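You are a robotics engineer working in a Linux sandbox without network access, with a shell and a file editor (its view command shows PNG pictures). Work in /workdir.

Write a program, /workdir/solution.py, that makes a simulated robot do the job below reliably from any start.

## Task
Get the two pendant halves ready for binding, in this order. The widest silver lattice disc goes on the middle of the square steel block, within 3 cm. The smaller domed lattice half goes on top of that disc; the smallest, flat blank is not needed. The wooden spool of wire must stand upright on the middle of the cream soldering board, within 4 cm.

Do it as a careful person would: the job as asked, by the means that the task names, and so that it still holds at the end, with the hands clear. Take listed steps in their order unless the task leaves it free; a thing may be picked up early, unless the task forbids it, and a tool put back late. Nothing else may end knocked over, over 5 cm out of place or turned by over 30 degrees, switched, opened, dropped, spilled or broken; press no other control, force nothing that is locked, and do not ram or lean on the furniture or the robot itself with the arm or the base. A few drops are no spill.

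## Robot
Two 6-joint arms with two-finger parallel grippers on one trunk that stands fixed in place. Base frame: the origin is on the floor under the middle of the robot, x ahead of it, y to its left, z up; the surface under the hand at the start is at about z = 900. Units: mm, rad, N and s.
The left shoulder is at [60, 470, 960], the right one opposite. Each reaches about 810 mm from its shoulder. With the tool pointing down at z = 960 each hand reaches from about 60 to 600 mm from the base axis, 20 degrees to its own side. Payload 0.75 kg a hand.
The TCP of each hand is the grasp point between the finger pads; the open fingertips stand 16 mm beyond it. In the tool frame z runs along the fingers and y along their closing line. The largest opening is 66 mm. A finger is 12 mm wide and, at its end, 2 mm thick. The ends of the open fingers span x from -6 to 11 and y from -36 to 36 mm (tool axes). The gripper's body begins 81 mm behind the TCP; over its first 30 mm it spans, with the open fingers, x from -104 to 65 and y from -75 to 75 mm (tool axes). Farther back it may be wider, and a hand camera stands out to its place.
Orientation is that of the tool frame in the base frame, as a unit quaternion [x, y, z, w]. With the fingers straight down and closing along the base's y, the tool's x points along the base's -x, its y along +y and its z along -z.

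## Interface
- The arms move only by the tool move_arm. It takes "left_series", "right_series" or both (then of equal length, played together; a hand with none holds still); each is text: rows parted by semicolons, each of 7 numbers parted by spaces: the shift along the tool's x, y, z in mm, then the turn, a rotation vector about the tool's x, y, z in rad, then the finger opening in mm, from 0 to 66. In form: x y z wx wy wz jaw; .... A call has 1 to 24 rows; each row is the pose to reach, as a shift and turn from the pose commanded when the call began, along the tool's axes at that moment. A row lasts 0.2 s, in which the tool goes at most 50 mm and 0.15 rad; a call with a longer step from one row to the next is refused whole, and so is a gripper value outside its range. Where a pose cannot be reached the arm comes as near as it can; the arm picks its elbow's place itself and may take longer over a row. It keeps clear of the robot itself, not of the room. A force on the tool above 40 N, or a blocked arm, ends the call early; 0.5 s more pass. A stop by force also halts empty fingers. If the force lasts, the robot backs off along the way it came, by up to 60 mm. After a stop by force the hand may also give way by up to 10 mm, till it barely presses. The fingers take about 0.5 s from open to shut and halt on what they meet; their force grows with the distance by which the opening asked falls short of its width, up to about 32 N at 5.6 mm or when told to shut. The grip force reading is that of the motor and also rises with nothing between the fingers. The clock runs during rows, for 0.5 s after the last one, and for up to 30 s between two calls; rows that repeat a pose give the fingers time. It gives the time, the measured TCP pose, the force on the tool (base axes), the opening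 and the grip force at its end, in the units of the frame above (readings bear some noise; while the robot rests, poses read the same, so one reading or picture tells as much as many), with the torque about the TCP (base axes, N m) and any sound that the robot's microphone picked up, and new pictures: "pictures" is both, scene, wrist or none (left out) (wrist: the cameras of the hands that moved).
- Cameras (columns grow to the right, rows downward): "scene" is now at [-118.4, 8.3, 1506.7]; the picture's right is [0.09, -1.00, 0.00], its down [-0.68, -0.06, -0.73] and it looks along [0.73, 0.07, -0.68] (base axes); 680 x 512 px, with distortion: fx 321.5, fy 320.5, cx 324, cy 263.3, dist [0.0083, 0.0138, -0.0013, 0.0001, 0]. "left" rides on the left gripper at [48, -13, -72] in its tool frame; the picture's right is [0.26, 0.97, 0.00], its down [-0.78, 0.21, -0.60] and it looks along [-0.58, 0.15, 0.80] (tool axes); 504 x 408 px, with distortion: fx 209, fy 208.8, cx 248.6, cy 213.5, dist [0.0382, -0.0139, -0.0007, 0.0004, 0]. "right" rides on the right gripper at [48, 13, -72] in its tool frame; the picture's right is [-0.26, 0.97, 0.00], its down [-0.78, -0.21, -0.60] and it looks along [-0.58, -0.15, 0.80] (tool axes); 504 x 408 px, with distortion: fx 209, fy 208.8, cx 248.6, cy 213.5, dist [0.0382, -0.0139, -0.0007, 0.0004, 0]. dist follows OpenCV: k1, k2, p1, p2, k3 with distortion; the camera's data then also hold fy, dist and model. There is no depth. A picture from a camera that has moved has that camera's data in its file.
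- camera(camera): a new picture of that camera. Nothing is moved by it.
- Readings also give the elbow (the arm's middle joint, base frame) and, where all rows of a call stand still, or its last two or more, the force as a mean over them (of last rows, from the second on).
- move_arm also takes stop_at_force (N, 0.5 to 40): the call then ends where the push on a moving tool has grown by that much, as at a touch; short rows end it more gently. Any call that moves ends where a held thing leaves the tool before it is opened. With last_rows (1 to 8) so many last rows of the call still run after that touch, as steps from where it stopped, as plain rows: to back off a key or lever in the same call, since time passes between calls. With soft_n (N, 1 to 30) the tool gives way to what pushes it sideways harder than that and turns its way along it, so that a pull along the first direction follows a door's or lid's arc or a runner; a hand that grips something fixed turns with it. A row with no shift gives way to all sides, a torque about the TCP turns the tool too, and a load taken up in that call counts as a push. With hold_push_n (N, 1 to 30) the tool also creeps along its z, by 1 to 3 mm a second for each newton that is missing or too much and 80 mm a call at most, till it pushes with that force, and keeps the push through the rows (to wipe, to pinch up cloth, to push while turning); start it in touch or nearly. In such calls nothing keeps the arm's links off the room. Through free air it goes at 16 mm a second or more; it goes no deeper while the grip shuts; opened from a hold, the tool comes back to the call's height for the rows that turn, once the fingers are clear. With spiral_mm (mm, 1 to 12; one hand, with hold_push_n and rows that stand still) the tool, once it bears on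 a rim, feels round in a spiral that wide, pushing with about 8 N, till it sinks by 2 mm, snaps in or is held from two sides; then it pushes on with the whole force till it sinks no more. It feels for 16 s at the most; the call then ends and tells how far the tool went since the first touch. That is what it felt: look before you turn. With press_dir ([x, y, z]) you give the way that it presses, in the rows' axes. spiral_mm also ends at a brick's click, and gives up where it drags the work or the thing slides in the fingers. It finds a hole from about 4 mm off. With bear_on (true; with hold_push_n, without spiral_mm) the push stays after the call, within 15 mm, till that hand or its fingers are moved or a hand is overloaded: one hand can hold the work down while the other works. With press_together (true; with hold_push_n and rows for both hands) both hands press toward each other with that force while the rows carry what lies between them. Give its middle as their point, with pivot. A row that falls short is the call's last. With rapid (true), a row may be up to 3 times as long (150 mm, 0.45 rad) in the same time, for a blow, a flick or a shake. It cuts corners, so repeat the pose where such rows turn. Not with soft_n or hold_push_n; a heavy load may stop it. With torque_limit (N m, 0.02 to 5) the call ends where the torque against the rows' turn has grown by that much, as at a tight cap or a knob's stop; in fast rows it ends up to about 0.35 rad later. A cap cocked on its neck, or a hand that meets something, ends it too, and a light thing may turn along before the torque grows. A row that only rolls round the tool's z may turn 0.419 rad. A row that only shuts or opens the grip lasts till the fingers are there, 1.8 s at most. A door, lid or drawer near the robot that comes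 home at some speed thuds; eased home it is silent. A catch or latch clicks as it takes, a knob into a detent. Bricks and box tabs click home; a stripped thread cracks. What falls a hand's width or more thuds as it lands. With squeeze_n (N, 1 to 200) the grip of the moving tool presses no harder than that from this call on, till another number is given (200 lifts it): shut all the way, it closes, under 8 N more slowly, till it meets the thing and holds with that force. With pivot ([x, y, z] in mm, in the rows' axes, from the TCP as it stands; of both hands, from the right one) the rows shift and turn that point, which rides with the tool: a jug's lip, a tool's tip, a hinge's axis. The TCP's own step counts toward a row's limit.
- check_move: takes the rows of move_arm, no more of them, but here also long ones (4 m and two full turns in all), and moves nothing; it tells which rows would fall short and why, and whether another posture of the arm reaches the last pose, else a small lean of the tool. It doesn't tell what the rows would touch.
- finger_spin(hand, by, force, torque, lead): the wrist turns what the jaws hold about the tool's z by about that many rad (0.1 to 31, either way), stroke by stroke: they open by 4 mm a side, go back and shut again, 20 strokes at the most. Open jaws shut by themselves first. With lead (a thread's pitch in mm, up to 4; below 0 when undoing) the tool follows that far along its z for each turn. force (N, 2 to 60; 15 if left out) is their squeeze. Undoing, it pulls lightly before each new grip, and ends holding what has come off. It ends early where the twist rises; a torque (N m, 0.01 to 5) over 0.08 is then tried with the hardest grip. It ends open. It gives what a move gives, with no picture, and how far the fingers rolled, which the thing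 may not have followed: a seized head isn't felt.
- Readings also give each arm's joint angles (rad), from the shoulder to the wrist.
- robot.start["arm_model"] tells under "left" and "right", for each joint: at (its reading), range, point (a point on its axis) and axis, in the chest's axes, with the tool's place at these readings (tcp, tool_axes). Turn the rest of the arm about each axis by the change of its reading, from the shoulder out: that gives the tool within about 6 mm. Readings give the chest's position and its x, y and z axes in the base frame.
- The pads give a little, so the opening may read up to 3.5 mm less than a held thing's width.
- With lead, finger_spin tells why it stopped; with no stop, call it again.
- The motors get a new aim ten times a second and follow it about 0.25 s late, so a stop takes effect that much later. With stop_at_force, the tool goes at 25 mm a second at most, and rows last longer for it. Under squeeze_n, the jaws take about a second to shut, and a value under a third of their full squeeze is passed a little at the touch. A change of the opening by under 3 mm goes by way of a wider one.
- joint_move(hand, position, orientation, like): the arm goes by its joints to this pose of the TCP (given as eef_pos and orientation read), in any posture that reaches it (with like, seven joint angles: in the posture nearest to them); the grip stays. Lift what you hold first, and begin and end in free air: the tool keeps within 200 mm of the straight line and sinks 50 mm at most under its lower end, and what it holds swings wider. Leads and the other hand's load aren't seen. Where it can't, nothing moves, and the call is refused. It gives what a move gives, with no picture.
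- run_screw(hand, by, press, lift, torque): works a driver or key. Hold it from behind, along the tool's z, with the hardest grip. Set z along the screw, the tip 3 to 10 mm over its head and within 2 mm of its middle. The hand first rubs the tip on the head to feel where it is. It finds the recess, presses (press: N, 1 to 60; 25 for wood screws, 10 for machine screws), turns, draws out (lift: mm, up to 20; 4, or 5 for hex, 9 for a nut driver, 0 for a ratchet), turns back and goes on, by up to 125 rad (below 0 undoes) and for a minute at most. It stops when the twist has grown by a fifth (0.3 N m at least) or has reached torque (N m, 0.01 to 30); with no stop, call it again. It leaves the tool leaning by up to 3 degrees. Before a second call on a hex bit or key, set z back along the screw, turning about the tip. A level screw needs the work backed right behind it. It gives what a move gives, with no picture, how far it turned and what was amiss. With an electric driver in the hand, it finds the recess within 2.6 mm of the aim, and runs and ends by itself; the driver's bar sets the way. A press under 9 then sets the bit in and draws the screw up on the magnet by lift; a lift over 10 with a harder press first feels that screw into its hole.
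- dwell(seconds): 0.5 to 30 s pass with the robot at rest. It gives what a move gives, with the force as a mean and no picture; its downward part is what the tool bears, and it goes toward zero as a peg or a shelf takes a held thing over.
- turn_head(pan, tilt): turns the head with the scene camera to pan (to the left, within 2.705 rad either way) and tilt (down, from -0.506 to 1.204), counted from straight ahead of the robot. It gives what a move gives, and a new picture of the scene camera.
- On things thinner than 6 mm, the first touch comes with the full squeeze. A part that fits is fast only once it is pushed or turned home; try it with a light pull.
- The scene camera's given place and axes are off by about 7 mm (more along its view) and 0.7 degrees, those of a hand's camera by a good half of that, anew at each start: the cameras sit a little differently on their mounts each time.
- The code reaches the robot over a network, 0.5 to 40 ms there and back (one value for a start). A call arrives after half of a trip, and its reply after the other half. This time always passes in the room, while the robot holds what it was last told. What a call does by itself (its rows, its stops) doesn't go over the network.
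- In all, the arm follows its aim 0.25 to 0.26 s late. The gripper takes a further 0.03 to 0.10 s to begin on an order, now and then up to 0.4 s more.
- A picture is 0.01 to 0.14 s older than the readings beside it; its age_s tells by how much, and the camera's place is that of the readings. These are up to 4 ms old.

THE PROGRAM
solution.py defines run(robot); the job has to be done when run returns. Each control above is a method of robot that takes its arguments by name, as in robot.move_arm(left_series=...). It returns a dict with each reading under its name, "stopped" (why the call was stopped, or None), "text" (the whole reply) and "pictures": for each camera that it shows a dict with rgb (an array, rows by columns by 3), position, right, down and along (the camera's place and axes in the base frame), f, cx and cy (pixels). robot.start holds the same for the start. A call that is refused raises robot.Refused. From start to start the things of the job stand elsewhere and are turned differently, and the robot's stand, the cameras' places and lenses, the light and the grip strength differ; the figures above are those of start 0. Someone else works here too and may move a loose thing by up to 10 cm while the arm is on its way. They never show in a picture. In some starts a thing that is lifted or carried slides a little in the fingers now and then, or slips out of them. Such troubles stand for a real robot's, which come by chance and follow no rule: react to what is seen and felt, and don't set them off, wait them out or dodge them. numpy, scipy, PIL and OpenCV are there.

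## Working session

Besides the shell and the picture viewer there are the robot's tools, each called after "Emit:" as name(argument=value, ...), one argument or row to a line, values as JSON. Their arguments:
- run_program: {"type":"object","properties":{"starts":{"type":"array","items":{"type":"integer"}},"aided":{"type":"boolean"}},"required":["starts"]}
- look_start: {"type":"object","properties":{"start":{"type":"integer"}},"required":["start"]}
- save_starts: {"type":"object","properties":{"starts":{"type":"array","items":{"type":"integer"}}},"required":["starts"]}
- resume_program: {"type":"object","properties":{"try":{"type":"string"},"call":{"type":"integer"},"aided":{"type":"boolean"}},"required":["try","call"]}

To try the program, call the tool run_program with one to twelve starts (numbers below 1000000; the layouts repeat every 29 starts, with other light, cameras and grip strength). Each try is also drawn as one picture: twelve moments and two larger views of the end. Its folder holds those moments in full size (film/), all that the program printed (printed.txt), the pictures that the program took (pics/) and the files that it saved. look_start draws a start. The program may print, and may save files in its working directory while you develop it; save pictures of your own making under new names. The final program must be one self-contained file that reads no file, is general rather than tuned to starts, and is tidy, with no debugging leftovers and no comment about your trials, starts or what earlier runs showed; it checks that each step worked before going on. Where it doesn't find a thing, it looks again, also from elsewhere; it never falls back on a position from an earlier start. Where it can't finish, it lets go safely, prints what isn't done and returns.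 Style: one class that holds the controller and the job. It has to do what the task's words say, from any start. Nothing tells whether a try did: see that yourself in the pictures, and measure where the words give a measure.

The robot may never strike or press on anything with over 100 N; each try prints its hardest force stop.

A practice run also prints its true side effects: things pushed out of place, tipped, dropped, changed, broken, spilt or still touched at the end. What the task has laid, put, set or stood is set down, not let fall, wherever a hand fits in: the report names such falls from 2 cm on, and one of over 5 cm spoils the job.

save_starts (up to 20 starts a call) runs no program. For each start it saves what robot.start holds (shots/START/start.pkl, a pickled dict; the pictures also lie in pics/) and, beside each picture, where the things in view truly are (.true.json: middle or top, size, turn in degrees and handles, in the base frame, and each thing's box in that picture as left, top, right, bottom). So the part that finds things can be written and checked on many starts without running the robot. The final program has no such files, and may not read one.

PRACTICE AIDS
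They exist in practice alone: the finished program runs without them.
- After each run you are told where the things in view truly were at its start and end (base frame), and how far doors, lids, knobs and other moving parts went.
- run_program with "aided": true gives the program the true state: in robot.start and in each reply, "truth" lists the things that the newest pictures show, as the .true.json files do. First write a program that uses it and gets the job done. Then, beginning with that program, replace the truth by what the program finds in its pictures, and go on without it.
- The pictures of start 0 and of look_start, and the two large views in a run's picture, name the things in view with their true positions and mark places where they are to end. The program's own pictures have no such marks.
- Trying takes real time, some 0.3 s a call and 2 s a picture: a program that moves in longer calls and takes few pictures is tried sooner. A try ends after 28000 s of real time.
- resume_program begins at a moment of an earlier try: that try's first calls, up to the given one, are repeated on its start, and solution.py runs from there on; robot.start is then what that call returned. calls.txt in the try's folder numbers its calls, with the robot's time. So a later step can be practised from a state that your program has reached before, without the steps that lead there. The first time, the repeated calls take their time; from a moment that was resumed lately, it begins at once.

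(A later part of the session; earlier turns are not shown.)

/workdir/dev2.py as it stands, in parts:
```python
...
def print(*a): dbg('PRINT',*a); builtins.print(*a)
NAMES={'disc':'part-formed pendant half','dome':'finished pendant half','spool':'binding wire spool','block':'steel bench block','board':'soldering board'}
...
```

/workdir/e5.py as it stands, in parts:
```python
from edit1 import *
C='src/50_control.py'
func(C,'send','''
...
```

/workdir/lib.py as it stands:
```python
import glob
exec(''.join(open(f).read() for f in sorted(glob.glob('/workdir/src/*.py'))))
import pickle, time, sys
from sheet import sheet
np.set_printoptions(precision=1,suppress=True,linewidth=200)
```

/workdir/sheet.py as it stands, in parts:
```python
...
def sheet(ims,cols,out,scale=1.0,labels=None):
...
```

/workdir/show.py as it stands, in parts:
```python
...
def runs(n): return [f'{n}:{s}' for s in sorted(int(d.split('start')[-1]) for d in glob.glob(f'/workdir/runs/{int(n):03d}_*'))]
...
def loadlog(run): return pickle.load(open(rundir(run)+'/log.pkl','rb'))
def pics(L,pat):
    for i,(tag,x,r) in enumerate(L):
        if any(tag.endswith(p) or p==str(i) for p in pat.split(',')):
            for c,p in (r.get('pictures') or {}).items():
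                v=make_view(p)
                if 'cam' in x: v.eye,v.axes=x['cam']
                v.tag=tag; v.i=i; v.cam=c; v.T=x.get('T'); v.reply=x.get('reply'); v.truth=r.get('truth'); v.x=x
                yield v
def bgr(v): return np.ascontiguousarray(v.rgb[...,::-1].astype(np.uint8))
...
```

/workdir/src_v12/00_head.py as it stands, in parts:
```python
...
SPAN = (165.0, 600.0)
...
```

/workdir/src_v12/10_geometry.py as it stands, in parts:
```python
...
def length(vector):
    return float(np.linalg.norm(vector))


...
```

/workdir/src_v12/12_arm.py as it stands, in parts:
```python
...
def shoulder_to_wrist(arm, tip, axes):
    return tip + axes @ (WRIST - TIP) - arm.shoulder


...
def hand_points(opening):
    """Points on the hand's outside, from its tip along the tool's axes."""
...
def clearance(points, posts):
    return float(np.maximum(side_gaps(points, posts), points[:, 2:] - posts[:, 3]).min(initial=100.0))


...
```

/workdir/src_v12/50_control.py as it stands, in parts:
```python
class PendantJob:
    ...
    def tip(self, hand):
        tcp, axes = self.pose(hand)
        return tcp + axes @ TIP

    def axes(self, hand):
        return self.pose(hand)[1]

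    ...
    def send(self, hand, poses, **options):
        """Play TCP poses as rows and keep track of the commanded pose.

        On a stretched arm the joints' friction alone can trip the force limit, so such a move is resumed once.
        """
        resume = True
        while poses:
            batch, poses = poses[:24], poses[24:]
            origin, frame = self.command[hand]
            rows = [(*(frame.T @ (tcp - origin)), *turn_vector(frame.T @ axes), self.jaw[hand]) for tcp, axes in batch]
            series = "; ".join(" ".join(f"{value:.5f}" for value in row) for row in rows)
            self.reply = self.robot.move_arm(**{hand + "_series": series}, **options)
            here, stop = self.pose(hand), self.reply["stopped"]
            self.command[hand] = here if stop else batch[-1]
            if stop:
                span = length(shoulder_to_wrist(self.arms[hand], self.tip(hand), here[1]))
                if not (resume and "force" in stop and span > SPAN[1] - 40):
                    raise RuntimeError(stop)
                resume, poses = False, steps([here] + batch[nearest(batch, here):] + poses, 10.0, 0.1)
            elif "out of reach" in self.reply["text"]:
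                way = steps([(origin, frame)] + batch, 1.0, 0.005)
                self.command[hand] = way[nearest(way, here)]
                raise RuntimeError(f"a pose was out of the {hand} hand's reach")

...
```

```bash
cd /workdir && for s in 114 116; do awk '/plan_grip spool/{f=1} f' runs/017_start$s/debug.txt | sed 's/  */ /g' | grep -v -e park -e picture| cut -c1-150; done
```

```text
 * plan_grip spool left cost - lean 0.65 head -0.69 -1.05
 86 examine_spool/look_down_on/follow l [ 496. 131.5 1035.6] F [-13.6, 10.8, -5.2] 66.0
 87 examine_spool/look_down_on/follow l [ 530. 83.9 1019.6] F [-16.5, 13.1, -6.6] 66.0
 * find_spool [565.8 43.5 899. ] tilt [-0.3 -1.7] seen 0.86 score 1.95
 * plan_grip spool left cost - lean 0.65 head -0.70 -1.06
 89 examine_spool/follow l [543.8 60.5 956.9] F [1.6, -1.2, 6.3] 66.0
 * find_spool [565.4 43.1 898.9] tilt [-0.4 -2.2] seen 0.74 score 1.85
 91 surround_spool/reach/follow l [549.1 53.9 953. ] F [-16.1, 14.5, -3.5] 66.0
 92 surround_spool/reach/follow l [570.7 40.6 921.6] F [-17.4, 14.0, -1.7] 66.0
 93 surround_spool/reach/follow l [569.5 38.7 921.9] F [20.1, -16.4, -0.7] 66.0
 94 grasp/set_jaw l [567.6 39.3 922.1] F [2.6, -1.7, -0.4] 31.3
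 * plan_carry top 958 first [567.6 39.3 943.9] mid [443.6 11.2 957.9] end [329. -14.7 957.9]
 95 carry/reach/follow l [568.1 38.9 943.2] F [0.3, 0.1, -8.9] 30.9
 96 sight_goal/carry/follow l [348.3 -10.3 955.6] F [11.0, -15.4, 0.8] 30.9
 97 sight_goal/carry/follow l [329.7 -14.5 956.3] F [8.7, -15.5, 0.1] 30.9
 * find_slab [367.8 -88.3 910.5] tilt [ 1.7 -1.9] seen 0.66 score 0.35
 99 hover/reach/follow l [371.5 -93.7 954.5] F [-9.0, 19.0, -2.8] 30.9
 100 set_down/sink/nudge l [371.8 -95.5 954.3] F [1.8, -1.8, 6.3] 30.9
 101 set_down/sink/nudge l [372.4 -96.7 954. ] F [5.3, -8.4, 10.7] 30.9
 102 set_down/sink/nudge l [373. -97.8 954.2] F [7.4, -11.4, 13.4] 30.9
 103 set_down/sink/nudge l [373.1 -97.9 954.1] F [7.0, -11.5, 15.4] 30.9
 104 set_down/sink/nudge l [372.4 -96.5 953.3] F [-3.9, 9.6, 3.6] 30.9
 105 set_down/release/set_jaw l [371.2 -95.8 948.9] F [2.7, -1.0, 4.9] 66.0
 106 release/reach/follow l [355.6 -72.6 998.7] F [10.1, -18.6, 1.9] 66.0
 107 confirm/look_down_on/follow l [ 342.7 -42.5 1018.2] F [-10.8, 18.2, -7.1] 66.0
 * find_slab [366.1 -77.2 910.3] tilt [ 2.4 -0.6] seen 0.76 score 0.41
 * find_spool [371.4 -93.2 912.8] tilt [ 0.1 -1.4] seen 0.93 score 1.66
PRINT The spool is 17 mm from the middle of the board.
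 * find_slab [518.1 168. 920. ] tilt [-0. -0.] seen 1.00 score 0.57
 * find_slab [370.2 -70.2 914. ] tilt [ 0. -0.] seen 1.00 score 0.45
 * read_scene S[375 -87 914]+-1.9 Y[371 -79 914]--1.5 Y[ 690 -318 900]--1.4 Y[ 708 -218 900]--1.4 L[ 528 -382 900]+4.8 L[531 170 920]+4.6 L[565 182 92
PRINT The job is done.
 * plan_grip spool left cost - lean 0.95 head -0.59 -1.09
 93 examine_spool/look_down_on/follow l [ 547.6 161.5 1040.1] F [-17.4, 10.8, -6.8] 66.0
 94 examine_spool/look_down_on/follow l [ 613.3 102.9 1016.4] F [-13.4, 9.3, -2.4] 66.0
 * find_spool [679.3 55.1 899.5] tilt [ 0.4 -2. ] seen 0.80 score 1.96
 * plan_grip spool left cost - lean 1.00 head -0.59 -1.65
 96 examine_spool/follow l [647.4 75.6 986.6] F [3.0, -2.1, 6.5] 66.0
 * find_spool [678.5 55.3 899.8] tilt [ 0.1 -1.6] seen 0.82 score 1.98
 98 surround_spool/reach/follow l [659.5 66.1 944.5] F [-19.7, 13.3, 0.6] 66.0
 99 surround_spool/reach/follow l [686. 51.2 921.9] F [-27.1, 17.3, -1.3] 66.0
 100 surround_spool/reach/follow l [685.3 51.9 920.5] F [-3.1, 3.4, -7.9] 66.0
 101 surround_spool/reach/follow l [685.7 48.7 930.6] F [9.5, -6.0, -5.7] 66.0
 102 grasp/set_jaw l [686.9 47.7 935. ] F [7.1, -3.4, 0.2] 31.2
 * plan_carry top 967 first [686.9 47.7 953.1] mid [543.4 101.2 952.8] end [407.5 151.9 966.5]
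 103 carry/reach/follow l [686.1 48.2 949.5] F [0.4, 1.2, -9.6] 31.2
 104 sight_goal/carry/follow l [513.4 113.7 965.9] F [16.7, -9.8, -3.7] 31.2
 105 sight_goal/carry/follow l [408.2 152.9 964.5] F [15.0, -7.7, -4.9] 31.2
 * find_slab [393.4 65.4 906.5] tilt [ 3.5 -1.6] seen 0.70 score 0.32
 107 hover/reach/follow l [393.2 56.3 956.1] F [-11.6, 9.3, 0.4] 31.2
 108 set_down/sink/nudge l [394.4 55.2 955.6] F [-4.6, 5.8, 2.1] 31.2
 109 set_down/sink/nudge l [395.1 54.1 954. ] F [0.3, 1.6, 4.0] 31.2
 110 set_down/sink/nudge l [394.7 53.3 950.6] F [2.8, -0.2, 4.6] 31.2
 111 set_down/sink/nudge l [393.5 53.6 945.2] F [2.4, -2.3, 3.9] 31.2
 112 set_down/sink/nudge l [393.5 53.5 944.9] F [3.9, -3.1, 7.8] 31.2
 113 set_down/sink/nudge l [393.4 53.4 944.9] F [5.4, -3.3, 9.9] 31.2
 114 set_down/sink/nudge l [393.3 53.1 945. ] F [4.2, -1.6, 12.1] 31.2
 115 set_down/sink/nudge l [394.1 52.5 944.4] F [3.6, 1.3, 14.5] 31.2
 116 set_down/sink/nudge l [394.2 52.7 944.3] F [-3.7, 2.5, 8.8] 31.2
 117 set_down/release/set_jaw l [392.4 55.6 936.9] F [0.8, -0.1, 4.7] 66.0
 118 release/reach/follow l [394.4 94. 972.9] F [14.0, -10.2, -3.8] 66.0
 119 confirm/look_down_on/follow l [ 395. 82. 1016.8] F [-16.5, 17.7, -10.6] 66.0
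 * find_slab [402.3 83. 912.2] tilt [ 0.5 -0.5] seen 0.74 score 0.44
 * find_spool [398.6 65.8 913.1] tilt [ 0. -0.4] seen 0.97 score 2.11
PRINT The spool is 18 mm from the middle of the board.
 * find_slab [598.7 221.6 920. ] tilt [0. 0.] seen 1.00 score 0.48
 * find_slab [404.3 84.8 914. ] tilt [0. 0.] seen 1.00 score 0.50
 * read_scene S[401 68 914]+-1.9 S[ 766 -470 900]--1.0 Y[384 70 914]--1.5 Y[ 716 -268 900]--1.5 Y[ 720 -182 900]--1.4 L[ 612 -264 900]+5.2 L[605 226 9
PRINT The job is done.
```

```bash
cd /workdir && cat src/12_arm.py; cat show.py | head -50
```

```text
# -------------------------------------------------------------- kinematics

def make_arm(start, hand):
    model = start["arm_model"][hand]
    chest = np.array(start["chest position"], float)
    live = [i for i, axis in enumerate(model["axis"]) if length(axis) > 0.5]
    axes = np.array(model["axis"], float)[live]
    points = np.array(model["point"], float)[live] + chest
    return SimpleNamespace(
        live=live, at=np.array(model["at"], float)[live], points=points, shoulder=points[1],
        axes=axes / np.linalg.norm(axes, axis=1)[:, None], tcp=np.array(model["tcp"], float) + chest,
        tool=Rotation.from_matrix(np.array(model["tool_axes"], float).T).as_matrix())


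def forward(arm, angles):
    """TCP, tool axes and Jacobian at these joint angles."""
    rotation, shift, axes, points = np.eye(3), np.zeros(3), [], []
    for axis, point, change in zip(arm.axes, arm.points, angles - arm.at):
        axes.append(rotation @ axis)
        points.append(rotation @ point + shift)
        step = turn(axis * change)
        shift = shift + rotation @ (point - step @ point)
        rotation = rotation @ step
    tcp = rotation @ arm.tcp + shift
    return tcp, rotation @ arm.tool, np.vstack([np.cross(axes, tcp - np.array(points)).T, np.transpose(axes)])


def inverse(arm, tcp, axes, angles):
    """Joint angles near the given ones for a pose, damped where the wrist is nearly straight."""
    scale = np.array([1, 1, 1, 200, 200, 200.0])
    for _ in range(15):
        now, now_axes, jacobian = forward(arm, angles)
        error = np.r_[tcp - now, turn_vector(axes @ now_axes.T)] * scale
        if length(error) < 0.05:
            break
        jacobian = jacobian * scale[:, None]
        step = np.linalg.solve(jacobian.T @ jacobian + 60 * np.eye(6), jacobian.T @ error)
        angles = angles + step / max(1.0, np.abs(step).max() / 0.2)
    return angles


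def trail(arm, tip):
    return TRAIL_NEAR + (TRAIL_FAR - TRAIL_NEAR) * (length((tip - arm.shoulder)[:2]) - 300) / 400


def bearing(arm, point):
    return float(np.arctan2(point[1] - arm.shoulder[1], point[0] - arm.shoulder[0]))


def shoulder_to_wrist(arm, tip, axes):
    return tip + axes @ (WRIST - TIP) - arm.shoulder


def within_reach(arm, tip, axes):
    """The tip, drawn level toward the shoulder as far as the arm's span demands."""
    wrist = shoulder_to_wrist(arm, tip, axes)
    excess = length(wrist[:2]) - np.sqrt(max(SPAN[1] ** 2 - wrist[2] ** 2, 0))
    return tip - max(excess, 0) * at_height(wrist, 0) / length(wrist[:2])


def comfortable(arm, tip, axes, spare):
    """Whether the arm reaches a pose with some span to spare and with its wrist bent."""
    wrist = shoulder_to_wrist(arm, tip, axes)
    span = length(wrist)
    if not SPAN[0] < span < SPAN[1] - spare or length(wrist[:2]) < 90:
        return False
    pitch = np.arcsin(wrist[2] / span) - np.arccos(span / (SPAN[1] + 6))
    forearm = np.cos(pitch) * at_height(wrist, 0) / length(wrist[:2]) + np.sin(pitch) * UP
    return 0.25 < np.arccos(np.clip(forearm @ axes[:, 2], -1, 1)) < 2.05 and forearm[2] > axes[2, 2]


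# --------------------------------------------------------------- clearance

def hand_points(opening):
    """Points on the hand's outside, from its tip along the tool's axes."""
    points = [(x, side * (opening / 2 + y), z)
              for z, front, back, thick in ((17, 7.6, -2.2, 2.5), (-3, 12.5, -9, 9), (-23, 17.5, -16, 16),
                                            (-50, 25, -28, 28))
              for x in (front, back) for y in (0, thick) for side in (-1, 1)]
    points += [(x, y, z) for x, z in ((57, -63), (66, -78)) for y in (-25, 0, 25)]
    points += [(x, y, -81) for x in (38, -38, -104) for y in (-75, -38, 0, 38, 75)]
    points += [(38, y, z) for y in (-38, 38) for z in (-140, -200)]
    return np.array(points, float) - TIP


def side_gaps(points, posts):
    """Level distances from points to obstacles, which are upright posts: x, y, radius, top."""
    return np.hypot(points[:, None, 0] - posts[:, 0], points[:, None, 1] - posts[:, 1]) - posts[:, 2]


def clearance(points, posts):
    return float(np.maximum(side_gaps(points, posts), points[:, 2:] - posts[:, 3]).min(initial=100.0))


def rise_needed(points, posts):
    """How far points must rise to clear the posts near them."""
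    rise = posts[:, 3] + MARGIN - points[:, 2:]
    return float(rise[side_gaps(points, posts) < 16].max(initial=0.0))


def slab_posts(slab):
    cells = level_grid([0, 0], slab.side / 2 - 5, (slab.side - 10) / 9, 0).reshape(-1, 3) @ turn(UP * slab.yaw).T
    return np.c_[slab.centre[:2] + cells[:, :2], np.tile([7.0, slab.centre[2]], (len(cells), 1))]


def round_post(foot, radius, height):
    return np.array([[foot[0], foot[1], radius, foot[2] + height]])


def inset(slab, points):
    """How far points lie inside a slab's outline, seen from above."""
    return slab.side / 2 - np.abs(((points - slab.centre) @ turn(UP * slab.yaw))[..., :2]).max(-1)


def nearby(point, posts):
    return posts[side_gaps(point[None], posts)[0] < 200]


def free_places(posts):
    places = level_grid([430, 0], (150, 420), 30.0, BENCH).reshape(-1, 3)
    return places[side_gaps(places, posts).min(1) > 42]


def stance_cost(arm, point, hold, axes, opening, posts):
    """How stretched and how hemmed in the arm is with the tool's point `hold` at a point."""
    tip = point + axes @ (TIP - hold)
    if not (comfortable(arm, tip, axes, 8) and comfortable(arm, tip + 35 * UP, axes, 2)):
        return np.inf
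    stretch = length(shoulder_to_wrist(arm, tip, axes)) - (SPAN[1] - 50)
    room = clearance(tip + hand_points(opening) @ axes.T, posts)
    return (max(stretch, 0) / 55) ** 2 + (max(16 - room, 0) / 12) ** 2 if room > -20 else np.inf


def best_stance(arm, point, hold, lean, opening, posts, swings=(0, 0.25, -0.25, 0.5, -0.5, 0.8, -0.8, 1.1, -1.1)):
    """Cost and heading of the best stance at this lean."""
    straight = bearing(arm, point)
    return min((0.5 * abs(swing) + stance_cost(arm, point, hold, attitude(straight + swing, lean), opening, posts),
                straight + swing) for swing in swings)


def plan_grip(arms, name, source, target, source_posts, target_posts):
    """The hand, the lean and the headings with which a thing is best taken from source to target, or None."""
    if name == "spool":
        hold, height, opening, leans = PAD, SPOOL_GRIP, OPEN, np.arange(0.6, 1.16, 0.05)
    else:
        hold, height, opening, leans = TIP, 0.0, RIM_OPENING, np.arange(0.45, 0.96, 0.05)
    ends = [(source + height * UP, nearby(source, source_posts)), (target + height * UP, nearby(target, target_posts))]
    least, best = np.inf, None
    for (hand, arm), lean in product(arms.items(), leans):
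        (first_cost, heading), (last_cost, last_heading) = (
            best_stance(arm, point, hold, lean, opening, posts) for point, posts in ends)
        cost = first_cost + last_cost + lean + length(source - arm.shoulder) / 2000
        if cost < least:
            least, best = cost, SimpleNamespace(name=name, hand=hand, opening=opening, heading=heading, lean=lean,
                                                roll=0.0, target=target, last_heading=last_heading, tumble=0.0)
    return best


def plan_lying_grip(arms, spool, footward, posts):
    """A grip across a lying spool, or None. One that leans far toward the spool's foot can stand it up."""
    middle, posts = spool.foot + SPOOL_RADIUS * UP, nearby(spool.foot, posts)
    least, best = np.inf, None
    for (hand, arm), way, skew, lean in product(arms.items(), (spool.axis, -spool.axis), (0, 0.15, -0.15, 0.3, -0.3),
                                                (RAISING_LEAN, 0.8, 0.65, 0.5, 0.3)):
        heading = np.arctan2(way[1], way[0]) + skew
        cost = stance_cost(arm, middle, PAD, attitude(heading, lean), OPEN, posts) + abs(skew) + 0.2 * lean
        cost += 1.2 * (lean < RAISING_LEAN or way @ footward < 0) - 0.2 * way @ ahead(bearing(arm, middle))
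        if cost < least:
            least, best = cost, SimpleNamespace(name="spool", hand=hand, opening=OPEN, heading=heading, lean=lean,
                                                roll=0.0)
    return best


def plan_raising(arm, grip, toward_foot, posts):
    """Give a fallen thing's grip its target: on end where the grip allows it, else lying so that the next does."""
    grip.tumble = TUMBLES[grip.name] * (toward_foot and grip.lean == RAISING_LEAN)
    least = np.inf
    for place in free_places(posts):
        middle, near = place + SPOOL_RADIUS * UP, nearby(place, posts)
        for heading in bearing(arm, place) + np.linspace(-np.pi / 2, np.pi / 2, 9):
            stances = [attitude(heading + leeway, grip.lean - grip.tumble) for leeway in (-0.2, 0.2)]
            if not grip.tumble:
                stances += [attitude(heading + leeway + np.pi * (not toward_foot), RAISING_LEAN)
                            for leeway in (-0.2, 0.2)]
            cost = 3 * sum(stance_cost(arm, middle, PAD, axes, OPEN, near) for axes in stances)
            cost += (length(place - grip.thing.foot) + abs(place[1])) / 1000 + 0.1 * abs(heading - grip.heading)
            if cost < least:
                least, grip.target, grip.last_heading = cost, place, heading
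    return least < np.inf


def plan_carry(arm, start, end, body, floor, posts):
    """Waypoints from one (tip, axes) to another that keep the body clear, and as near the floor as may be."""
    swing = turn_vector(end[1] @ start[1].T)
    span = at_height(end[0] - start[0], 0)
    shares = np.linspace(0, 1, int(length(span) / 12 + length(swing) / 0.1) + 3)
    across = np.cross(UP, span) / max(length(span), 100.0)
    ways = []
    for bulge in (0, 35, -35, 70, -70, 110, -110):
        way = [(at_height(start[0] + share * span + bulge * np.sin(np.pi * share) * across, floor),
                turn(share * swing) @ start[1]) for share in shares]
        way = [(tip - (body @ axes[2]).min() * UP, axes) for tip, axes in way]
        rises = ndimage.maximum_filter1d([rise_needed(tip + body @ axes.T, posts) for tip, axes in way], 5)
        way = [(tip + rise * UP, axes) for (tip, axes), rise in zip(way, rises)]
        strain = np.mean([not comfortable(arm, tip, axes, 0) for tip, axes in way])
        ways.append((rises.max() + rises.mean() + 0.1 * abs(bulge) + 500 * strain, way))
    return min(ways, key=lambda option: option[0])[1] + [end]
from lib import *
import functools
def rundir(run):
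    run=str(run)
    if ':' in run:
        a,b=run.split(':'); return f'/workdir/runs/{int(a):03d}_start{b}'
    return sorted(glob.glob(f'/workdir/runs/{int(run):03d}_*'))[0]
def runs(n): return [f'{n}:{s}' for s in sorted(int(d.split('start')[-1]) for d in glob.glob(f'/workdir/runs/{int(n):03d}_*'))]
@functools.lru_cache(None)
def loadlog(run): return pickle.load(open(rundir(run)+'/log.pkl','rb'))
def pics(L,pat):
    for i,(tag,x,r) in enumerate(L):
        if any(tag.endswith(p) or p==str(i) for p in pat.split(',')):
            for c,p in (r.get('pictures') or {}).items():
                v=make_view(p)
                if 'cam' in x: v.eye,v.axes=x['cam']
                v.tag=tag; v.i=i; v.cam=c; v.T=x.get('T'); v.reply=x.get('reply'); v.truth=r.get('truth'); v.x=x
                yield v
def bgr(v): return np.ascontiguousarray(v.rgb[...,::-1].astype(np.uint8))
def expand(a): return [q for r in a.split(',') for q in ([r] if ':' in r else runs(r))]
if __name__=='__main__':
    V=[(r,v) for r in expand(sys.argv[1]) for v in pics(loadlog(r),sys.argv[2])]
    sheet([bgr(v) if v.cam=='scene' else bgr(v)[:300] for r,v in V],int(sys.argv[3]),'v/a.png',float(sys.argv[4]),labels=[f'{r} {v.i} {v.tag.split(":")[-1]}' for r,v in V])
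NAMES={'disc':'part-formed pendant half','dome':'finished pendant half','spool':'binding wire spool','die':'medium doming die','blank':'pendant blank','block':'steel bench block','board':'soldering board'}
def tpos(things,k):
    for t in things:
        if t['name']==NAMES[k] and 'centre' in t: return np.array(t['centre'])
    for t in things:
        if t['name']==NAMES[k] and 'top' in t: return np.array(t['top'])
def surveys(rs=None):
    for r in rs or runs(5)+runs(6):
        v=next(pics(loadlog(r),'survey')); v.name=r; yield v
def starts(n=40):
    import json
    for s in range(n):
        v=make_view(pickle.load(open(f'shots/{s}/start.pkl','rb'))['pictures']['scene']); v.truth=json.load(open(f'shots/{s}/pics/000_scene.true.json'))['things']; v.name=f's{s}'; yield v
def dots(im,px,col=(0,255,0),k=1):
    for p in px: cv2.circle(im,(int(round(p[0]*k+(k-1)/2)),int(round(p[1]*k+(k-1)/2))),1,col,-1)
    return im
def allsurveys(rs=None):
    for r in rs or runs(5)+runs(6):
        V=list(pics(loadlog(r),'survey'))
        for v in ([V[0],V[-1]] if len(V)>2 else V[:1]): v.name=f'{r}.{v.i}'; yield v
def crop(v,p,r=16,k=4):
    u,w=project(v,p).round().astype(int); im=cv2.copyMakeBorder(bgr(v),r,r,r,r,0)[w:w+2*r,u:u+2*r]; return cv2.resize(im,None,fx=k,fy=k,interpolation=cv2.INTER_CUBIC)
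```

```bash
cd /workdir && cat > t39.py <<'EOF'
from show import *
ims=[];lab=[]
for r in runs(17):
    V=list(pics(loadlog(r),'sight_goal'))
    v=V[-1]; ims.append(bgr(v)); lab.append(f'{r} {v.i}')
sheet(ims,4,'v/a.png',0.7,labels=lab)
EOF
python3 t39.py; for s in 112 113 115 117 118 119 120 121 122 123; do echo $s; awk '/plan_grip spool/{f=1} f' runs/017_start$s/debug.txt | sed 's/  */ /g' | grep -B2 -e "grasp/set_jaw" -e "set_down/release" | grep -v -e surround -e "--" | tail -4 | cut -c1-100; done
```

```text
112
 119 grasp/set_jaw r [588.2 -82.9 925.3] F [-11.3, -8.4, 0.9] 31.0
 134 set_down/sink/nudge r [ 373.9 -122.6 943.3] F [0.7, 1.9, 11.5] 31.0
 135 set_down/sink/nudge r [ 373.4 -123.1 943.2] F [-3.7, -3.1, 2.4] 31.0
 136 set_down/release/set_jaw r [ 373.5 -123.2 943.3] F [-1.3, -2.3, -2.1] 66.0
113
 84 grasp/set_jaw r [611.4 -67.8 920.2] F [-12.5, -9.7, -0.8] 31.2
 99 set_down/sink/nudge r [ 310.7 -179.3 933. ] F [-0.1, -0.6, 10.6] 31.1
 100 set_down/sink/nudge r [ 310.6 -180.4 932.7] F [0.5, 4.1, -2.5] 31.1
 101 set_down/release/set_jaw r [ 309.4 -181.8 931.1] F [0.9, 1.9, -1.0] 66.0
115
 83 grasp/set_jaw r [ 552.1 -148.2 924.4] F [-13.4, -8.2, 0.5] 31.7
 99 set_down/sink/nudge r [ 343.5 -188.8 938.8] F [0.2, -0.5, 12.7] 31.7
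 100 set_down/sink/nudge r [ 342.8 -189.4 938.7] F [-2.8, -1.6, -0.9] 31.7
 101 set_down/release/set_jaw r [ 341.9 -190.8 937.9] F [2.0, 0.2, 2.1] 65.7
117
 99 grasp/set_jaw l [590.5 8.3 937.3] F [-9.9, 9.5, 1.9] 30.1
 119 set_down/sink/nudge l [381.6 -82.4 951.6] F [2.1, -2.5, 7.9] 28.9
 120 set_down/sink/nudge l [381.2 -82.5 951.6] F [-0.1, 1.3, 2.0] 28.9
 121 set_down/release/set_jaw l [380.5 -81.3 950. ] F [-0.9, 3.3, 1.2] 65.8
118
 84 grasp/set_jaw l [540.8 4.8 924.4] F [6.0, -5.5, 5.9] 31.7
 99 set_down/sink/nudge l [ 374.2 -109. 937.1] F [5.9, -11.4, 9.9] 31.7
 100 set_down/sink/nudge l [ 374. -108.8 937.1] F [4.1, -7.7, 4.1] 31.7
 101 set_down/release/set_jaw l [ 373.5 -105.4 935. ] F [-2.7, 5.3, 0.9] 65.5
119
 90 grasp/set_jaw l [636. 129.1 921.1] F [-18.8, 13.2, 0.3] 31.3
 108 set_down/sink/nudge l [ 337.9 -124.3 935.4] F [7.5, -18.2, 4.2] 31.3
 109 set_down/sink/nudge l [ 337.6 -123.4 935.4] F [-2.4, 5.2, -6.3] 31.3
 110 set_down/release/set_jaw l [ 337.6 -123.5 935.7] F [-3.7, 8.4, -3.1] 66.0
120
 83 grasp/set_jaw r [615.9 -49.7 933.1] F [-21.7, -17.1, 0.5] 30.6
 101 set_down/sink/nudge r [ 335.8 -146.6 947.4] F [-1.1, -0.3, 12.0] 30.6
 102 set_down/sink/nudge r [ 335.7 -147.7 946.7] F [-0.8, -1.2, -0.6] 30.6
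 103 set_down/release/set_jaw r [ 334.4 -148.9 945.3] F [-1.4, -0.9, 1.0] 65.9
121
 88 grasp/set_jaw r [ 539.4 -151.2 923.1] F [-6.1, -5.4, 1.9] 31.5
 105 set_down/sink/nudge r [ 349.7 -153.4 936.9] F [-0.7, 2.0, 13.9] 31.1
 106 set_down/sink/nudge r [ 349.2 -154.2 936.8] F [-4.7, -5.3, 1.8] 31.1
 107 set_down/release/set_jaw r [ 348.8 -155.9 934.9] F [-3.5, -3.4, 1.8] 66.1
122
 98 grasp/set_jaw l [488.5 155. 929.8] F [-0.1, -1.3, -2.2] 31.2
 119 set_down/sink/nudge l [323.3 -20.1 943.1] F [2.4, -4.0, 14.2] 31.0
 120 set_down/sink/nudge l [322.9 -19.8 942.9] F [-1.5, 2.7, 2.9] 31.0
 121 set_down/release/set_jaw l [321.8 -16. 935.4] F [-2.8, 7.1, 0.9] 66.0
123
 217 grasp/set_jaw l [465.6 212.8 929.2] F [-4.1, 3.7, 1.6] 30.8
 235 set_down/sink/nudge l [358.5 -96.8 945.1] F [10.7, -18.8, 3.5] 30.8
 236 set_down/sink/nudge l [357.5 -95.2 944.8] F [-1.7, 6.4, -7.9] 30.8
 237 set_down/release/set_jaw l [356.7 -95.7 945.7] F [-1.0, 2.4, -5.8] 65.8
```

View /workdir/v/a.png

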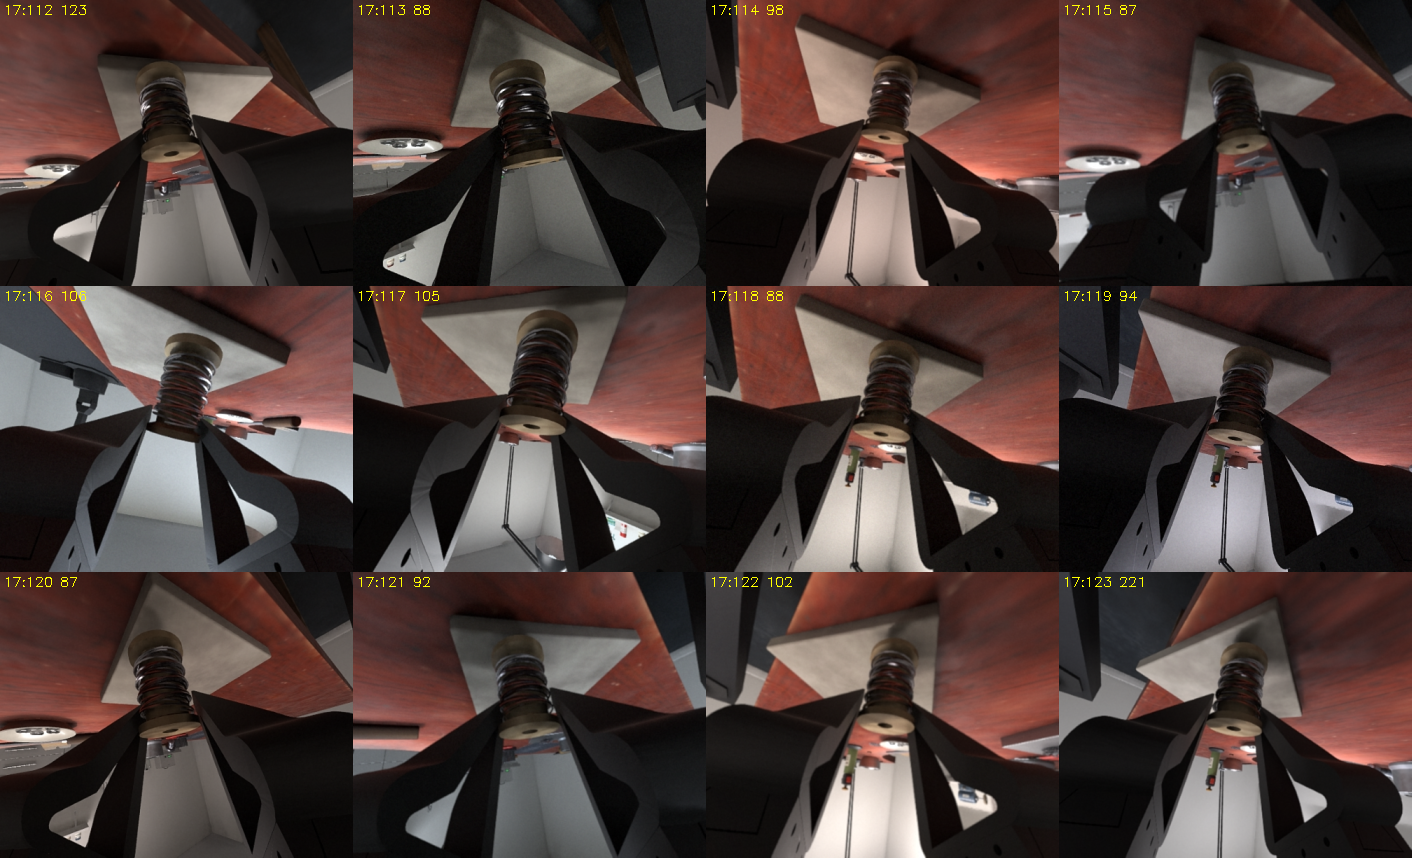

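```bash
cd /workdir && cat edit1.py; cat > hook_rel.py <<'EOF'
def hook(j,R):
    rel=j.release
    def release():
        g=j.held; R.camera(camera=g.hand); t=R.T[NAMES[g.name]]
        h={'spool':25,'disc':2,'dome':4}[g.name]
        print('REL',g.name,np.round(t['centre'],1),'foot',round(t['centre'][2]-h,1),'tilt',t.get('tilt'),'tip',j.tip(g.hand).round())
        rel()
    j.release=release
EOF
python3 - <<'EOF'
import re
p='src/12_arm.py'; s=open(p).read()
a="""        ways.append((rises.max() + rises.mean() + 0.1 * abs(bulge) + 500 * strain, way))
"""
b="""        stretched = np.mean([stretch(arm, tip, axes) for tip, axes in way])
        ways.append((rises.max() + rises.mean() + 0.1 * abs(bulge) + 500 * strain + 2 * stretched, way))
"""
assert a in s; s=s.replace(a,b)
a="""    stretch = length(shoulder_to_wrist(arm, tip, axes)) - (SPAN[1] - 50)
    room = clearance(tip + hand_points(opening) @ axes.T, posts)
    return (max(stretch, 0) / 55) ** 2 + (max(16 - room, 0) / 12) ** 2 if room > -20 else np.inf
"""
b="""    room = clearance(tip + hand_points(opening) @ axes.T, posts)
    return (stretch(arm, tip, axes) / 55) ** 2 + (max(16 - room, 0) / 12) ** 2 if room > -20 else np.inf
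"""
assert a in s; s=s.replace(a,b)
a="""def within_reach(arm, tip, axes):"""
b='''def stretch(arm, tip, axes):
    """How far the arm is into the last 50 mm of its span, where friction shows large in the force readings."""
    return max(length(shoulder_to_wrist(arm, tip, axes)) - (SPAN[1] - 50), 0.0)


def within_reach(arm, tip, axes):'''
s=s.replace(a,b); open(p,'w').write(s)
p='src/50_control.py'; s=open(p).read()
a="""                span = length(shoulder_to_wrist(self.arms[hand], self.tip(hand), here[1]))
                if not (resume and "force" in stop and span > SPAN[1] - 40):
"""
b="""                if not (resume and "force" in stop and stretch(self.arms[hand], self.tip(hand), here[1]) > 10):
"""
assert a in s; s=s.replace(a,b); open(p,'w').write(s)
EOF
bash build.sh dev2.py hook_rel.py
```

```text
import re
def sub(path,old,new,cnt=1):
    s=open(path).read(); assert s.count(old)>=1,(path,old[:60]); assert cnt==0 or s.count(old)==cnt,(path,old[:60],s.count(old)); open(path,'w').write(s.replace(old,new))
def func(path,name,new):
    """replace def name (top-level or method) by new text"""
    s=open(path).read(); m=re.search(r'^( *)def %s\(.*?(?=^\1(?:def |# ---)|^\S|\Z)'%name if False else r'^( *)def %s\('%name,s,re.M); ind=m[1]
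    lines=s[m.start():].split('\n'); n=1
    while n<len(lines) and (lines[n]=='' or lines[n].startswith(ind+' ')): n+=1
    while lines[n-1]=='': n-=1
    open(path,'w').write(s[:m.start()]+new.strip('\n')+'\n'+'\n'.join(lines[n:]))
unused ['hook'] long []
missing attrs [] unused methods []
```

Emit:
run_program(
  starts=[114,116,122,123],
  aided=true,
)

```text
start 114: the program ran to its end; ended at 147 s after 104 calls; force stops 0; side effects: none; picture: runs/018_start114/film.png
truly, at the start (base frame, mm): part-formed pendant half middle [368.0, 298.0, 902.0], turned 170.0 degrees; steel bench block top [517.0, 162.0, 920.0], turned -101.0 degrees; finished pendant half middle [267.0, 83.0, 904.0], turned 149.0 degrees; binding wire spool middle [564.0, 43.0, 925.0], turned -61.0 degrees; soldering board top [363.0, -75.0, 914.0], turned -65.0 degrees; soldering board middle [363.0, -75.0, 907.0], turned -63.0 degrees; steel bench block middle [517.0, 162.0, 910.0], turned -95.0 degrees; medium doming die middle [560.0, 320.0, 926.0], turned -90.0 degrees; parts dish middle [511.0, -280.0, 909.0], turned -90.0 degrees; hand file middle [586.0, -275.0, 911.0], turned -86.0 degrees; medium ball punch middle [560.0, 516.0, 955.0], turned -90.0 degrees
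truly, at the end (base frame, mm): part-formed pendant half middle [520.0, 160.0, 922.0], turned 161.0 degrees; steel bench block top [517.0, 162.0, 920.0], turned -101.0 degrees; finished pendant half middle [519.0, 160.0, 926.0], turned 175.0 degrees; binding wire spool middle [365.0, -84.0, 939.0], turned -75.0 degrees; soldering board top [363.0, -75.0, 914.0], turned -65.0 degrees; nail brush middle [512.0, -750.0, 917.0], turned -90.0 degrees; gas knob middle [516.0, -510.0, 1056.0], turned to 0.0 degrees (shut 0.0, open 90.0); smallest ball punch middle [560.0, 724.0, 950.0], turned -90.0 degrees; slim ball punch middle [560.0, 672.0, 951.0], turned -90.0 degrees; spark button middle [507.0, -484.0, 1025.0], slid to -0.0 (shut 0.0, open 5.0); smaller ball punch middle [560.0, 620.0, 952.0], turned -90.0 degrees; butane torch middle [522.0, -526.0, 972.0], turned -70.0 degrees; small ball punch middle [560.0, 568.0, 953.0], turned -90.0 degrees; punch rack middle [560.0, 620.0, 920.0], turned -90.0 degrees; medium ball punch middle [560.0, 516.0, 955.0], turned -90.0 degrees
truly, parts that move: gas knob turns from 0 (shut) to 90 (open) degrees: 0 at the start, 0 to 0 on the way, 0 at the end; spark button slides from 0 (shut) to 5 (open) mm: -0 at the start, -0 to -0 on the way, -0 at the end; chain-nose pliers handle turns from 0 (shut) to 28 (open) degrees: 0 at the start, 0 to 0 on the way, 0 at the end
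REL disc [519. 161. 922.] foot 920.0 tilt 0 tip [518. 162. 920.]
The disc is 3 mm from the middle of the block.
REL dome [520. 160. 926.] foot 922.0 tilt 4 tip [520. 161. 925.]
The dome is 1 mm from the middle of the block.
REL spool [366. -86. 940.] foot 915.0 tilt 5 tip [372. -94. 958.]
The spool is 6 mm from the middle of the board.
The job is done.

start 116: the program ran to its end; ended at 179 s after 126 calls; force stops 0; side effects: none; picture: runs/018_start116/film.png
truly, at the start (base frame, mm): part-formed pendant half middle [461.0, 305.0, 902.0], turned 46.0 degrees; steel bench block top [600.0, 221.0, 920.0], turned 63.0 degrees; finished pendant half middle [325.0, 286.0, 904.0], turned 131.0 degrees; binding wire spool middle [679.0, 56.0, 925.0], turned -179.0 degrees; soldering board top [400.0, 82.0, 914.0], turned -11.0 degrees; soldering board middle [400.0, 82.0, 907.0], turned -9.0 degrees; silver ring middle [593.0, -140.0, 906.0], turned -90.0 degrees; silver ring middle [585.0, -164.0, 906.0], turned -90.0 degrees; parts dish middle [605.0, -157.0, 909.0], turned -90.0 degrees; silver ring middle [617.0, -140.0, 906.0], turned -90.0 degrees; silver ring middle [605.0, -178.0, 906.0], turned -90.0 degrees; medium doming die middle [610.0, 370.0, 926.0], turned -90.0 degrees; steel bench block middle [600.0, 221.0, 910.0], turned 69.0 degrees; silver ring middle [625.0, -164.0, 906.0], turned -90.0 degrees; hand file middle [680.0, -152.0, 911.0], turned -86.0 degrees; pendant blank middle [615.0, -267.0, 901.0], turned -90.0 degrees
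truly, at the end (base frame, mm): part-formed pendant half middle [602.0, 219.0, 922.0], turned 53.0 degrees; steel bench block top [600.0, 221.0, 920.0], turned 63.0 degrees; finished pendant half middle [601.0, 221.0, 926.0], turned 145.0 degrees; binding wire spool middle [399.0, 69.0, 939.0], turned 156.0 degrees; soldering board top [400.0, 82.0, 914.0], turned -11.0 degrees; nail brush middle [562.0, -700.0, 917.0], turned -90.0 degrees; slim ball punch middle [610.0, 722.0, 951.0], turned -90.0 degrees; smaller ball punch middle [610.0, 670.0, 952.0], turned -90.0 degrees; smallest ball punch middle [610.0, 774.0, 950.0], turned -90.0 degrees; small ball punch middle [610.0, 618.0, 953.0], turned -90.0 degrees; punch rack middle [610.0, 670.0, 920.0], turned -90.0 degrees
truly, parts that move: chain-nose pliers handle turns from 0 (shut) to 28 (open) degrees: 0 at the start, 0 to 0 on the way, 0 at the end
Trouble: the disc is no longer under the hand.
REL disc [602. 219. 922.] foot 920.0 tilt 0 tip [600. 218. 920.]
The disc is 4 mm from the middle of the block.
REL dome [601. 221. 929.] foot 925.0 tilt 1 tip [600. 220. 927.]
The dome is 2 mm from the middle of the block.
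REL spool [399.  69. 939.] foot 914.0 tilt 1 tip [401.  58. 941.]
The spool is 14 mm from the middle of the board.
The job is done.

start 122: the program ran to its end; ended at 169 s after 131 calls; force stops 0; side effects: none; picture: runs/018_start122/film.png
truly, at the start (base frame, mm): part-formed pendant half middle [393.0, 434.0, 902.0], turned 49.0 degrees; steel bench block top [603.0, 154.0, 920.0], turned -59.0 degrees; finished pendant half middle [282.0, 272.0, 904.0], turned 78.0 degrees; binding wire spool middle [485.0, 166.0, 925.0], turned -71.0 degrees; soldering board top [323.0, 1.0, 914.0], turned 59.0 degrees; gas knob middle [560.0, -371.0, 1056.0], turned to 0.0 degrees (shut 0.0, open 90.0); spark button middle [551.0, -345.0, 1025.0], slid to -0.0 (shut 0.0, open 5.0); butane torch middle [566.0, -387.0, 972.0], turned -70.0 degrees; medium doming die middle [560.0, 370.0, 926.0], turned -90.0 degrees; medium ball punch middle [560.0, 566.0, 955.0], turned -90.0 degrees; nail brush middle [512.0, -700.0, 917.0], turned -90.0 degrees; soldering board middle [323.0, 1.0, 907.0], turned 61.0 degrees; pendant blank middle [565.0, -251.0, 901.0], turned -90.0 degrees; steel bench block middle [603.0, 154.0, 910.0], turned -53.0 degrees; burnt ring middle [660.0, -391.0, 902.0], turned -60.0 degrees
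truly, at the end (base frame, mm): part-formed pendant half middle [603.0, 155.0, 922.0], turned 28.0 degrees; steel bench block top [603.0, 154.0, 920.0], turned -59.0 degrees; finished pendant half middle [603.0, 156.0, 926.0], turned 87.0 degrees; binding wire spool middle [326.0, -5.0, 939.0], turned -105.0 degrees; soldering board top [323.0, 1.0, 914.0], turned 59.0 degrees; nail brush middle [512.0, -700.0, 917.0], turned -90.0 degrees; slim ball punch middle [560.0, 722.0, 951.0], turned -90.0 degrees; smaller ball punch middle [560.0, 670.0, 952.0], turned -90.0 degrees; smallest ball punch middle [560.0, 774.0, 950.0], turned -90.0 degrees; small ball punch middle [560.0, 618.0, 953.0], turned -90.0 degrees; punch rack middle [560.0, 670.0, 920.0], turned -90.0 degrees; medium ball punch middle [560.0, 566.0, 955.0], turned -90.0 degrees
truly, parts that move: gas knob turns from 0 (shut) to 90 (open) degrees: 0 at the start, 0 to 0 on the way, 0 at the end; spark button slides from 0 (shut) to 5 (open) mm: -0 at the start, -0 to -0 on the way, -0 at the end; chain-nose pliers handle turns from 0 (shut) to 28 (open) degrees: 0 at the start, 0 to 0 on the way, 0 at the end
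REL disc [604. 155. 923.] foot 921.0 tilt 4 tip [602. 148. 923.]
The disc is 7 mm from the middle of the block.
REL dome [605. 158. 927.] foot 923.0 tilt 2 tip [605. 149. 927.]
The dome is 1 mm from the middle of the block.
REL spool [326.  -5. 939.] foot 914.0 tilt 0 tip [322. -19. 960.]
The spool is 7 mm from the middle of the board.
The job is done.

start 123: the program ran to its end; ended at 240 s after 174 calls; force stops 0; side effects: none; picture: runs/018_start123/film.png
truly, at the start (base frame, mm): part-formed pendant half middle [465.0, 176.0, 902.0], turned -13.0 degrees; steel bench block top [604.0, 162.0, 920.0], turned -115.0 degrees; finished pendant half middle [373.0, 176.0, 904.0], turned 17.0 degrees; binding wire spool middle [636.0, 29.0, 925.0], turned 16.0 degrees; soldering board top [358.0, -80.0, 914.0], turned -23.0 degrees; soldering board middle [358.0, -80.0, 907.0], turned -21.0 degrees; medium doming die middle [610.0, 320.0, 926.0], turned -90.0 degrees; steel bench block middle [604.0, 162.0, 910.0], turned -109.0 degrees; silver ring middle [593.0, -232.0, 906.0], turned -90.0 degrees; medium ball punch middle [610.0, 516.0, 955.0], turned -90.0 degrees; silver ring middle [585.0, -256.0, 906.0], turned -90.0 degrees; parts dish middle [605.0, -249.0, 909.0], turned -90.0 degrees; silver ring middle [617.0, -232.0, 906.0], turned -90.0 degrees; silver ring middle [605.0, -270.0, 906.0], turned -90.0 degrees; silver ring middle [625.0, -255.0, 906.0], turned -90.0 degrees; small ball punch middle [610.0, 568.0, 953.0], turned -90.0 degrees
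truly, at the end (base frame, mm): part-formed pendant half middle [604.0, 162.0, 922.0], turned -17.0 degrees; steel bench block top [604.0, 162.0, 920.0], turned -115.0 degrees; finished pendant half middle [604.0, 162.0, 926.0], turned 29.0 degrees; binding wire spool middle [366.0, -90.0, 939.0], turned -8.0 degrees; soldering board top [358.0, -80.0, 914.0], turned -23.0 degrees; nail brush middle [562.0, -750.0, 917.0], turned -90.0 degrees; smallest ball punch middle [610.0, 724.0, 950.0], turned -90.0 degrees; slim ball punch middle [610.0, 672.0, 951.0], turned -90.0 degrees; smaller ball punch middle [610.0, 620.0, 952.0], turned -90.0 degrees
truly, parts that move: chain-nose pliers handle turns from 0 (shut) to 28 (open) degrees: 0 at the start, 0 to 0 on the way, 0 at the end; spark button slides from 0 (shut) to 5 (open) mm: -0 at the start, -0 to -0 on the way, -0 at the end
Trouble: looking for the disc at [482. 204.] showed nothing.
Trouble: stopped in row 7 (left hand): the held thing left the tool; the commanded pose is now the measured one.
REL disc [603. 163. 922.] foot 920.0 tilt 0 tip [605. 158. 923.]
The disc is 1 mm from the middle of the block.
REL dome [605. 161. 927.] foot 923.0 tilt 0 tip [604. 158. 926.]
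The dome is 3 mm from the middle of the block.
REL spool [366. -90. 939.] foot 914.0 tilt 1 tip [ 367. -103.  957.]
The spool is 13 mm from the middle of the board.
The job is done.
```

```bash
cd /workdir && cat slides.py | head -30; cat > t40.py <<'EOF'
import glob,re
for f in sorted(glob.glob('runs/*/debug.txt')):
    L=open(f).read().split('\n'); out=[]; g=None; prev=None; lean=None
    for l in L:
        m=re.search(r'plan_grip spool .* lean ([\d.]+)',l)
        if m: lean=m[1]
        m=re.match(r'\s+(\d+) (\S+) ([lr]) \[\s*(\S+)\s+(\S+)\s+([\d.]+)\s*\] F .*\] (\S+)',l)
        if 'left the tool' in l and g: out.append(f'OUT(lean {lean})'); g=None
        if not m: continue
        z,gap=float(m[6]),float(m[7])
        if 'grasp/set_jaw' in m[2]: g=(z,gap) if 26<gap<35 else None
        if 'set_down/release/set_jaw' in m[2] and g: out.append(f'{prev[0]-g[0]-14:.0f}(gap {g[1]}->{prev[1]} lean {lean})'); g=None
        prev=(z,gap)
    if out: print(f.split('/')[1],*out)
EOF
python3 t40.py
```

```text
from show import *
for r in expand(sys.argv[1]):
    L=loadlog(r); loadlog.cache_clear(); held=None; out=[]
    for i,(tag,x,rep) in enumerate(L):
        if not tag.startswith('move'): continue
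        h='left' if 'left_series' in x['kw'] else 'right'; R=Rotation.from_quat(rep[h+'_orientation']).as_matrix(); tip=np.array(rep[h+'_eef_pos'])+R@TIP
        if 'grasp' in tag:
            held=min([k for k in('disc','dome','spool') if NAMES[k] in x['T']],key=lambda k:length(x['T'][NAMES[k]]['centre']-tip)); prev=None
        if 'release' in tag or 'park' in tag: held=None
        if held:
            t=x['T'][NAMES[held]]; loc=R.T@(t['centre']-tip)
            if prev is not None and (length(loc-prev)>8 or rep['stopped'] or abs(t.get('tilt',0)-pt)>8) and 'tipped' not in tag: out.append(f"  {i} {held} {tag.split(':')[1][:16]} d{(R@(loc-prev)).round().astype(int)} z{t['centre'][2]:.0f} tilt{t.get('tilt')} gap{rep[h+'_finger_gap']}")
            prev=loc; pt=t.get('tilt',0)
    if out: print(r); print('\n'.join(out))
008_start0 -3(gap 30.1->30.1 lean 1.00)
009_start1 OUT(lean 0.65)
009_start12 1(gap 31.0->31.0 lean 0.70)
009_start17 -1(gap 30.9->30.9 lean 0.60)
009_start2 0(gap 31.7->31.7 lean 0.60)
009_start3 0(gap 31.3->30.8 lean 0.80)
009_start4 -0(gap 30.6->30.3 lean 0.70)
009_start5 12(gap 31.4->31.4 lean 0.60)
009_start6 11(gap 30.9->30.9 lean 0.60)
009_start7 2(gap 30.5->29.4 lean 1.00)
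009_start8 20(gap 31.0->31.0 lean 0.95)
009_start9 1(gap 30.9->30.9 lean 0.60)
010_start10 -20(gap 30.8->30.8 lean 0.75) -18(gap 31.2->30.8 lean 0.75) -14(gap 31.9->31.5 lean 0.60)
010_start11 -18(gap 31.9->31.5 lean 0.80) OUT(lean 0.80) -5(gap 31.9->31.0 lean 0.80) 0(gap 31.2->30.8 lean 0.60)
010_start13 -3(gap 31.1->30.9 lean 0.65) -2(gap 31.2->31.1 lean 0.60)
010_start14 2(gap 32.0->32.0 lean 0.60)
010_start8 -6(gap 31.4->31.0 lean 0.95) 5(gap 31.0->31.0 lean 0.95) OUT(lean 0.60) -2(gap 31.7->31.4 lean 0.60)
011_start10 0(gap 31.5->31.2 lean 0.75)
011_start11 2(gap 30.8->30.8 lean 0.85)
011_start13 0(gap 31.5->31.5 lean 0.65)
011_start14 -1(gap 31.3->31.0 lean 0.95)
011_start15 -0(gap 30.8->30.8 lean 0.65)
011_start16 2(gap 30.6->30.6 lean 0.95)
011_start18 -1(gap 31.3->31.3 lean 0.60)
011_start19 -0(gap 31.5->31.2 lean 0.70)
011_start20 4(gap 31.2->30.8 lean 0.60)
011_start21 -0(gap 31.2->31.2 lean 0.60)
011_start22 1(gap 31.2->31.0 lean 0.90)
011_start23 7(gap 31.8->31.8 lean 0.90)
014_start100 0(gap 31.7->31.4 lean 0.70)
014_start101 -3(gap 30.9->30.9 lean 0.90)
014_start102 1(gap 30.9->30.9 lean 0.70)
014_start103 2(gap 31.5->31.5 lean 0.90)
014_start104 5(gap 31.0->31.0 lean 0.65)
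014_start105 -1(gap 31.4->31.4 lean 0.60)
014_start106 0(gap 31.6->31.5 lean 0.75)
014_start107 2(gap 31.0->31.0 lean 0.60)
014_start108 -1(gap 31.1->31.0 lean 0.60)
014_start109 -1(gap 31.2->31.2 lean 0.75)
014_start110 -0(gap 31.9->31.6 lean 0.75)
014_start111 0(gap 31.7->31.7 lean 0.60)
017_start112 4(gap 31.0->31.0 lean 0.60)
017_start113 -2(gap 31.2->31.1 lean 0.75)
017_start114 17(gap 31.3->30.9 lean 0.65)
017_start115 0(gap 31.7->31.7 lean 0.60)
017_start116 -5(gap 31.2->31.2 lean 1.00)
017_start117 OUT(lean 0.85) 0(gap 30.1->28.9 lean 0.85)
017_start118 -1(gap 31.7->31.7 lean 0.65)
017_start119 0(gap 31.3->31.3 lean 0.65)
017_start120 -0(gap 30.6->30.6 lean 0.75)
017_start121 -0(gap 31.5->31.1 lean 0.60)
017_start122 -1(gap 31.2->31.0 lean 0.60)
017_start123 OUT(lean 0.90) -20(gap 30.8->30.8 lean 0.90) -2(gap 31.0->31.0 lean 0.90) 2(gap 30.8->30.8 lean 0.60)
```

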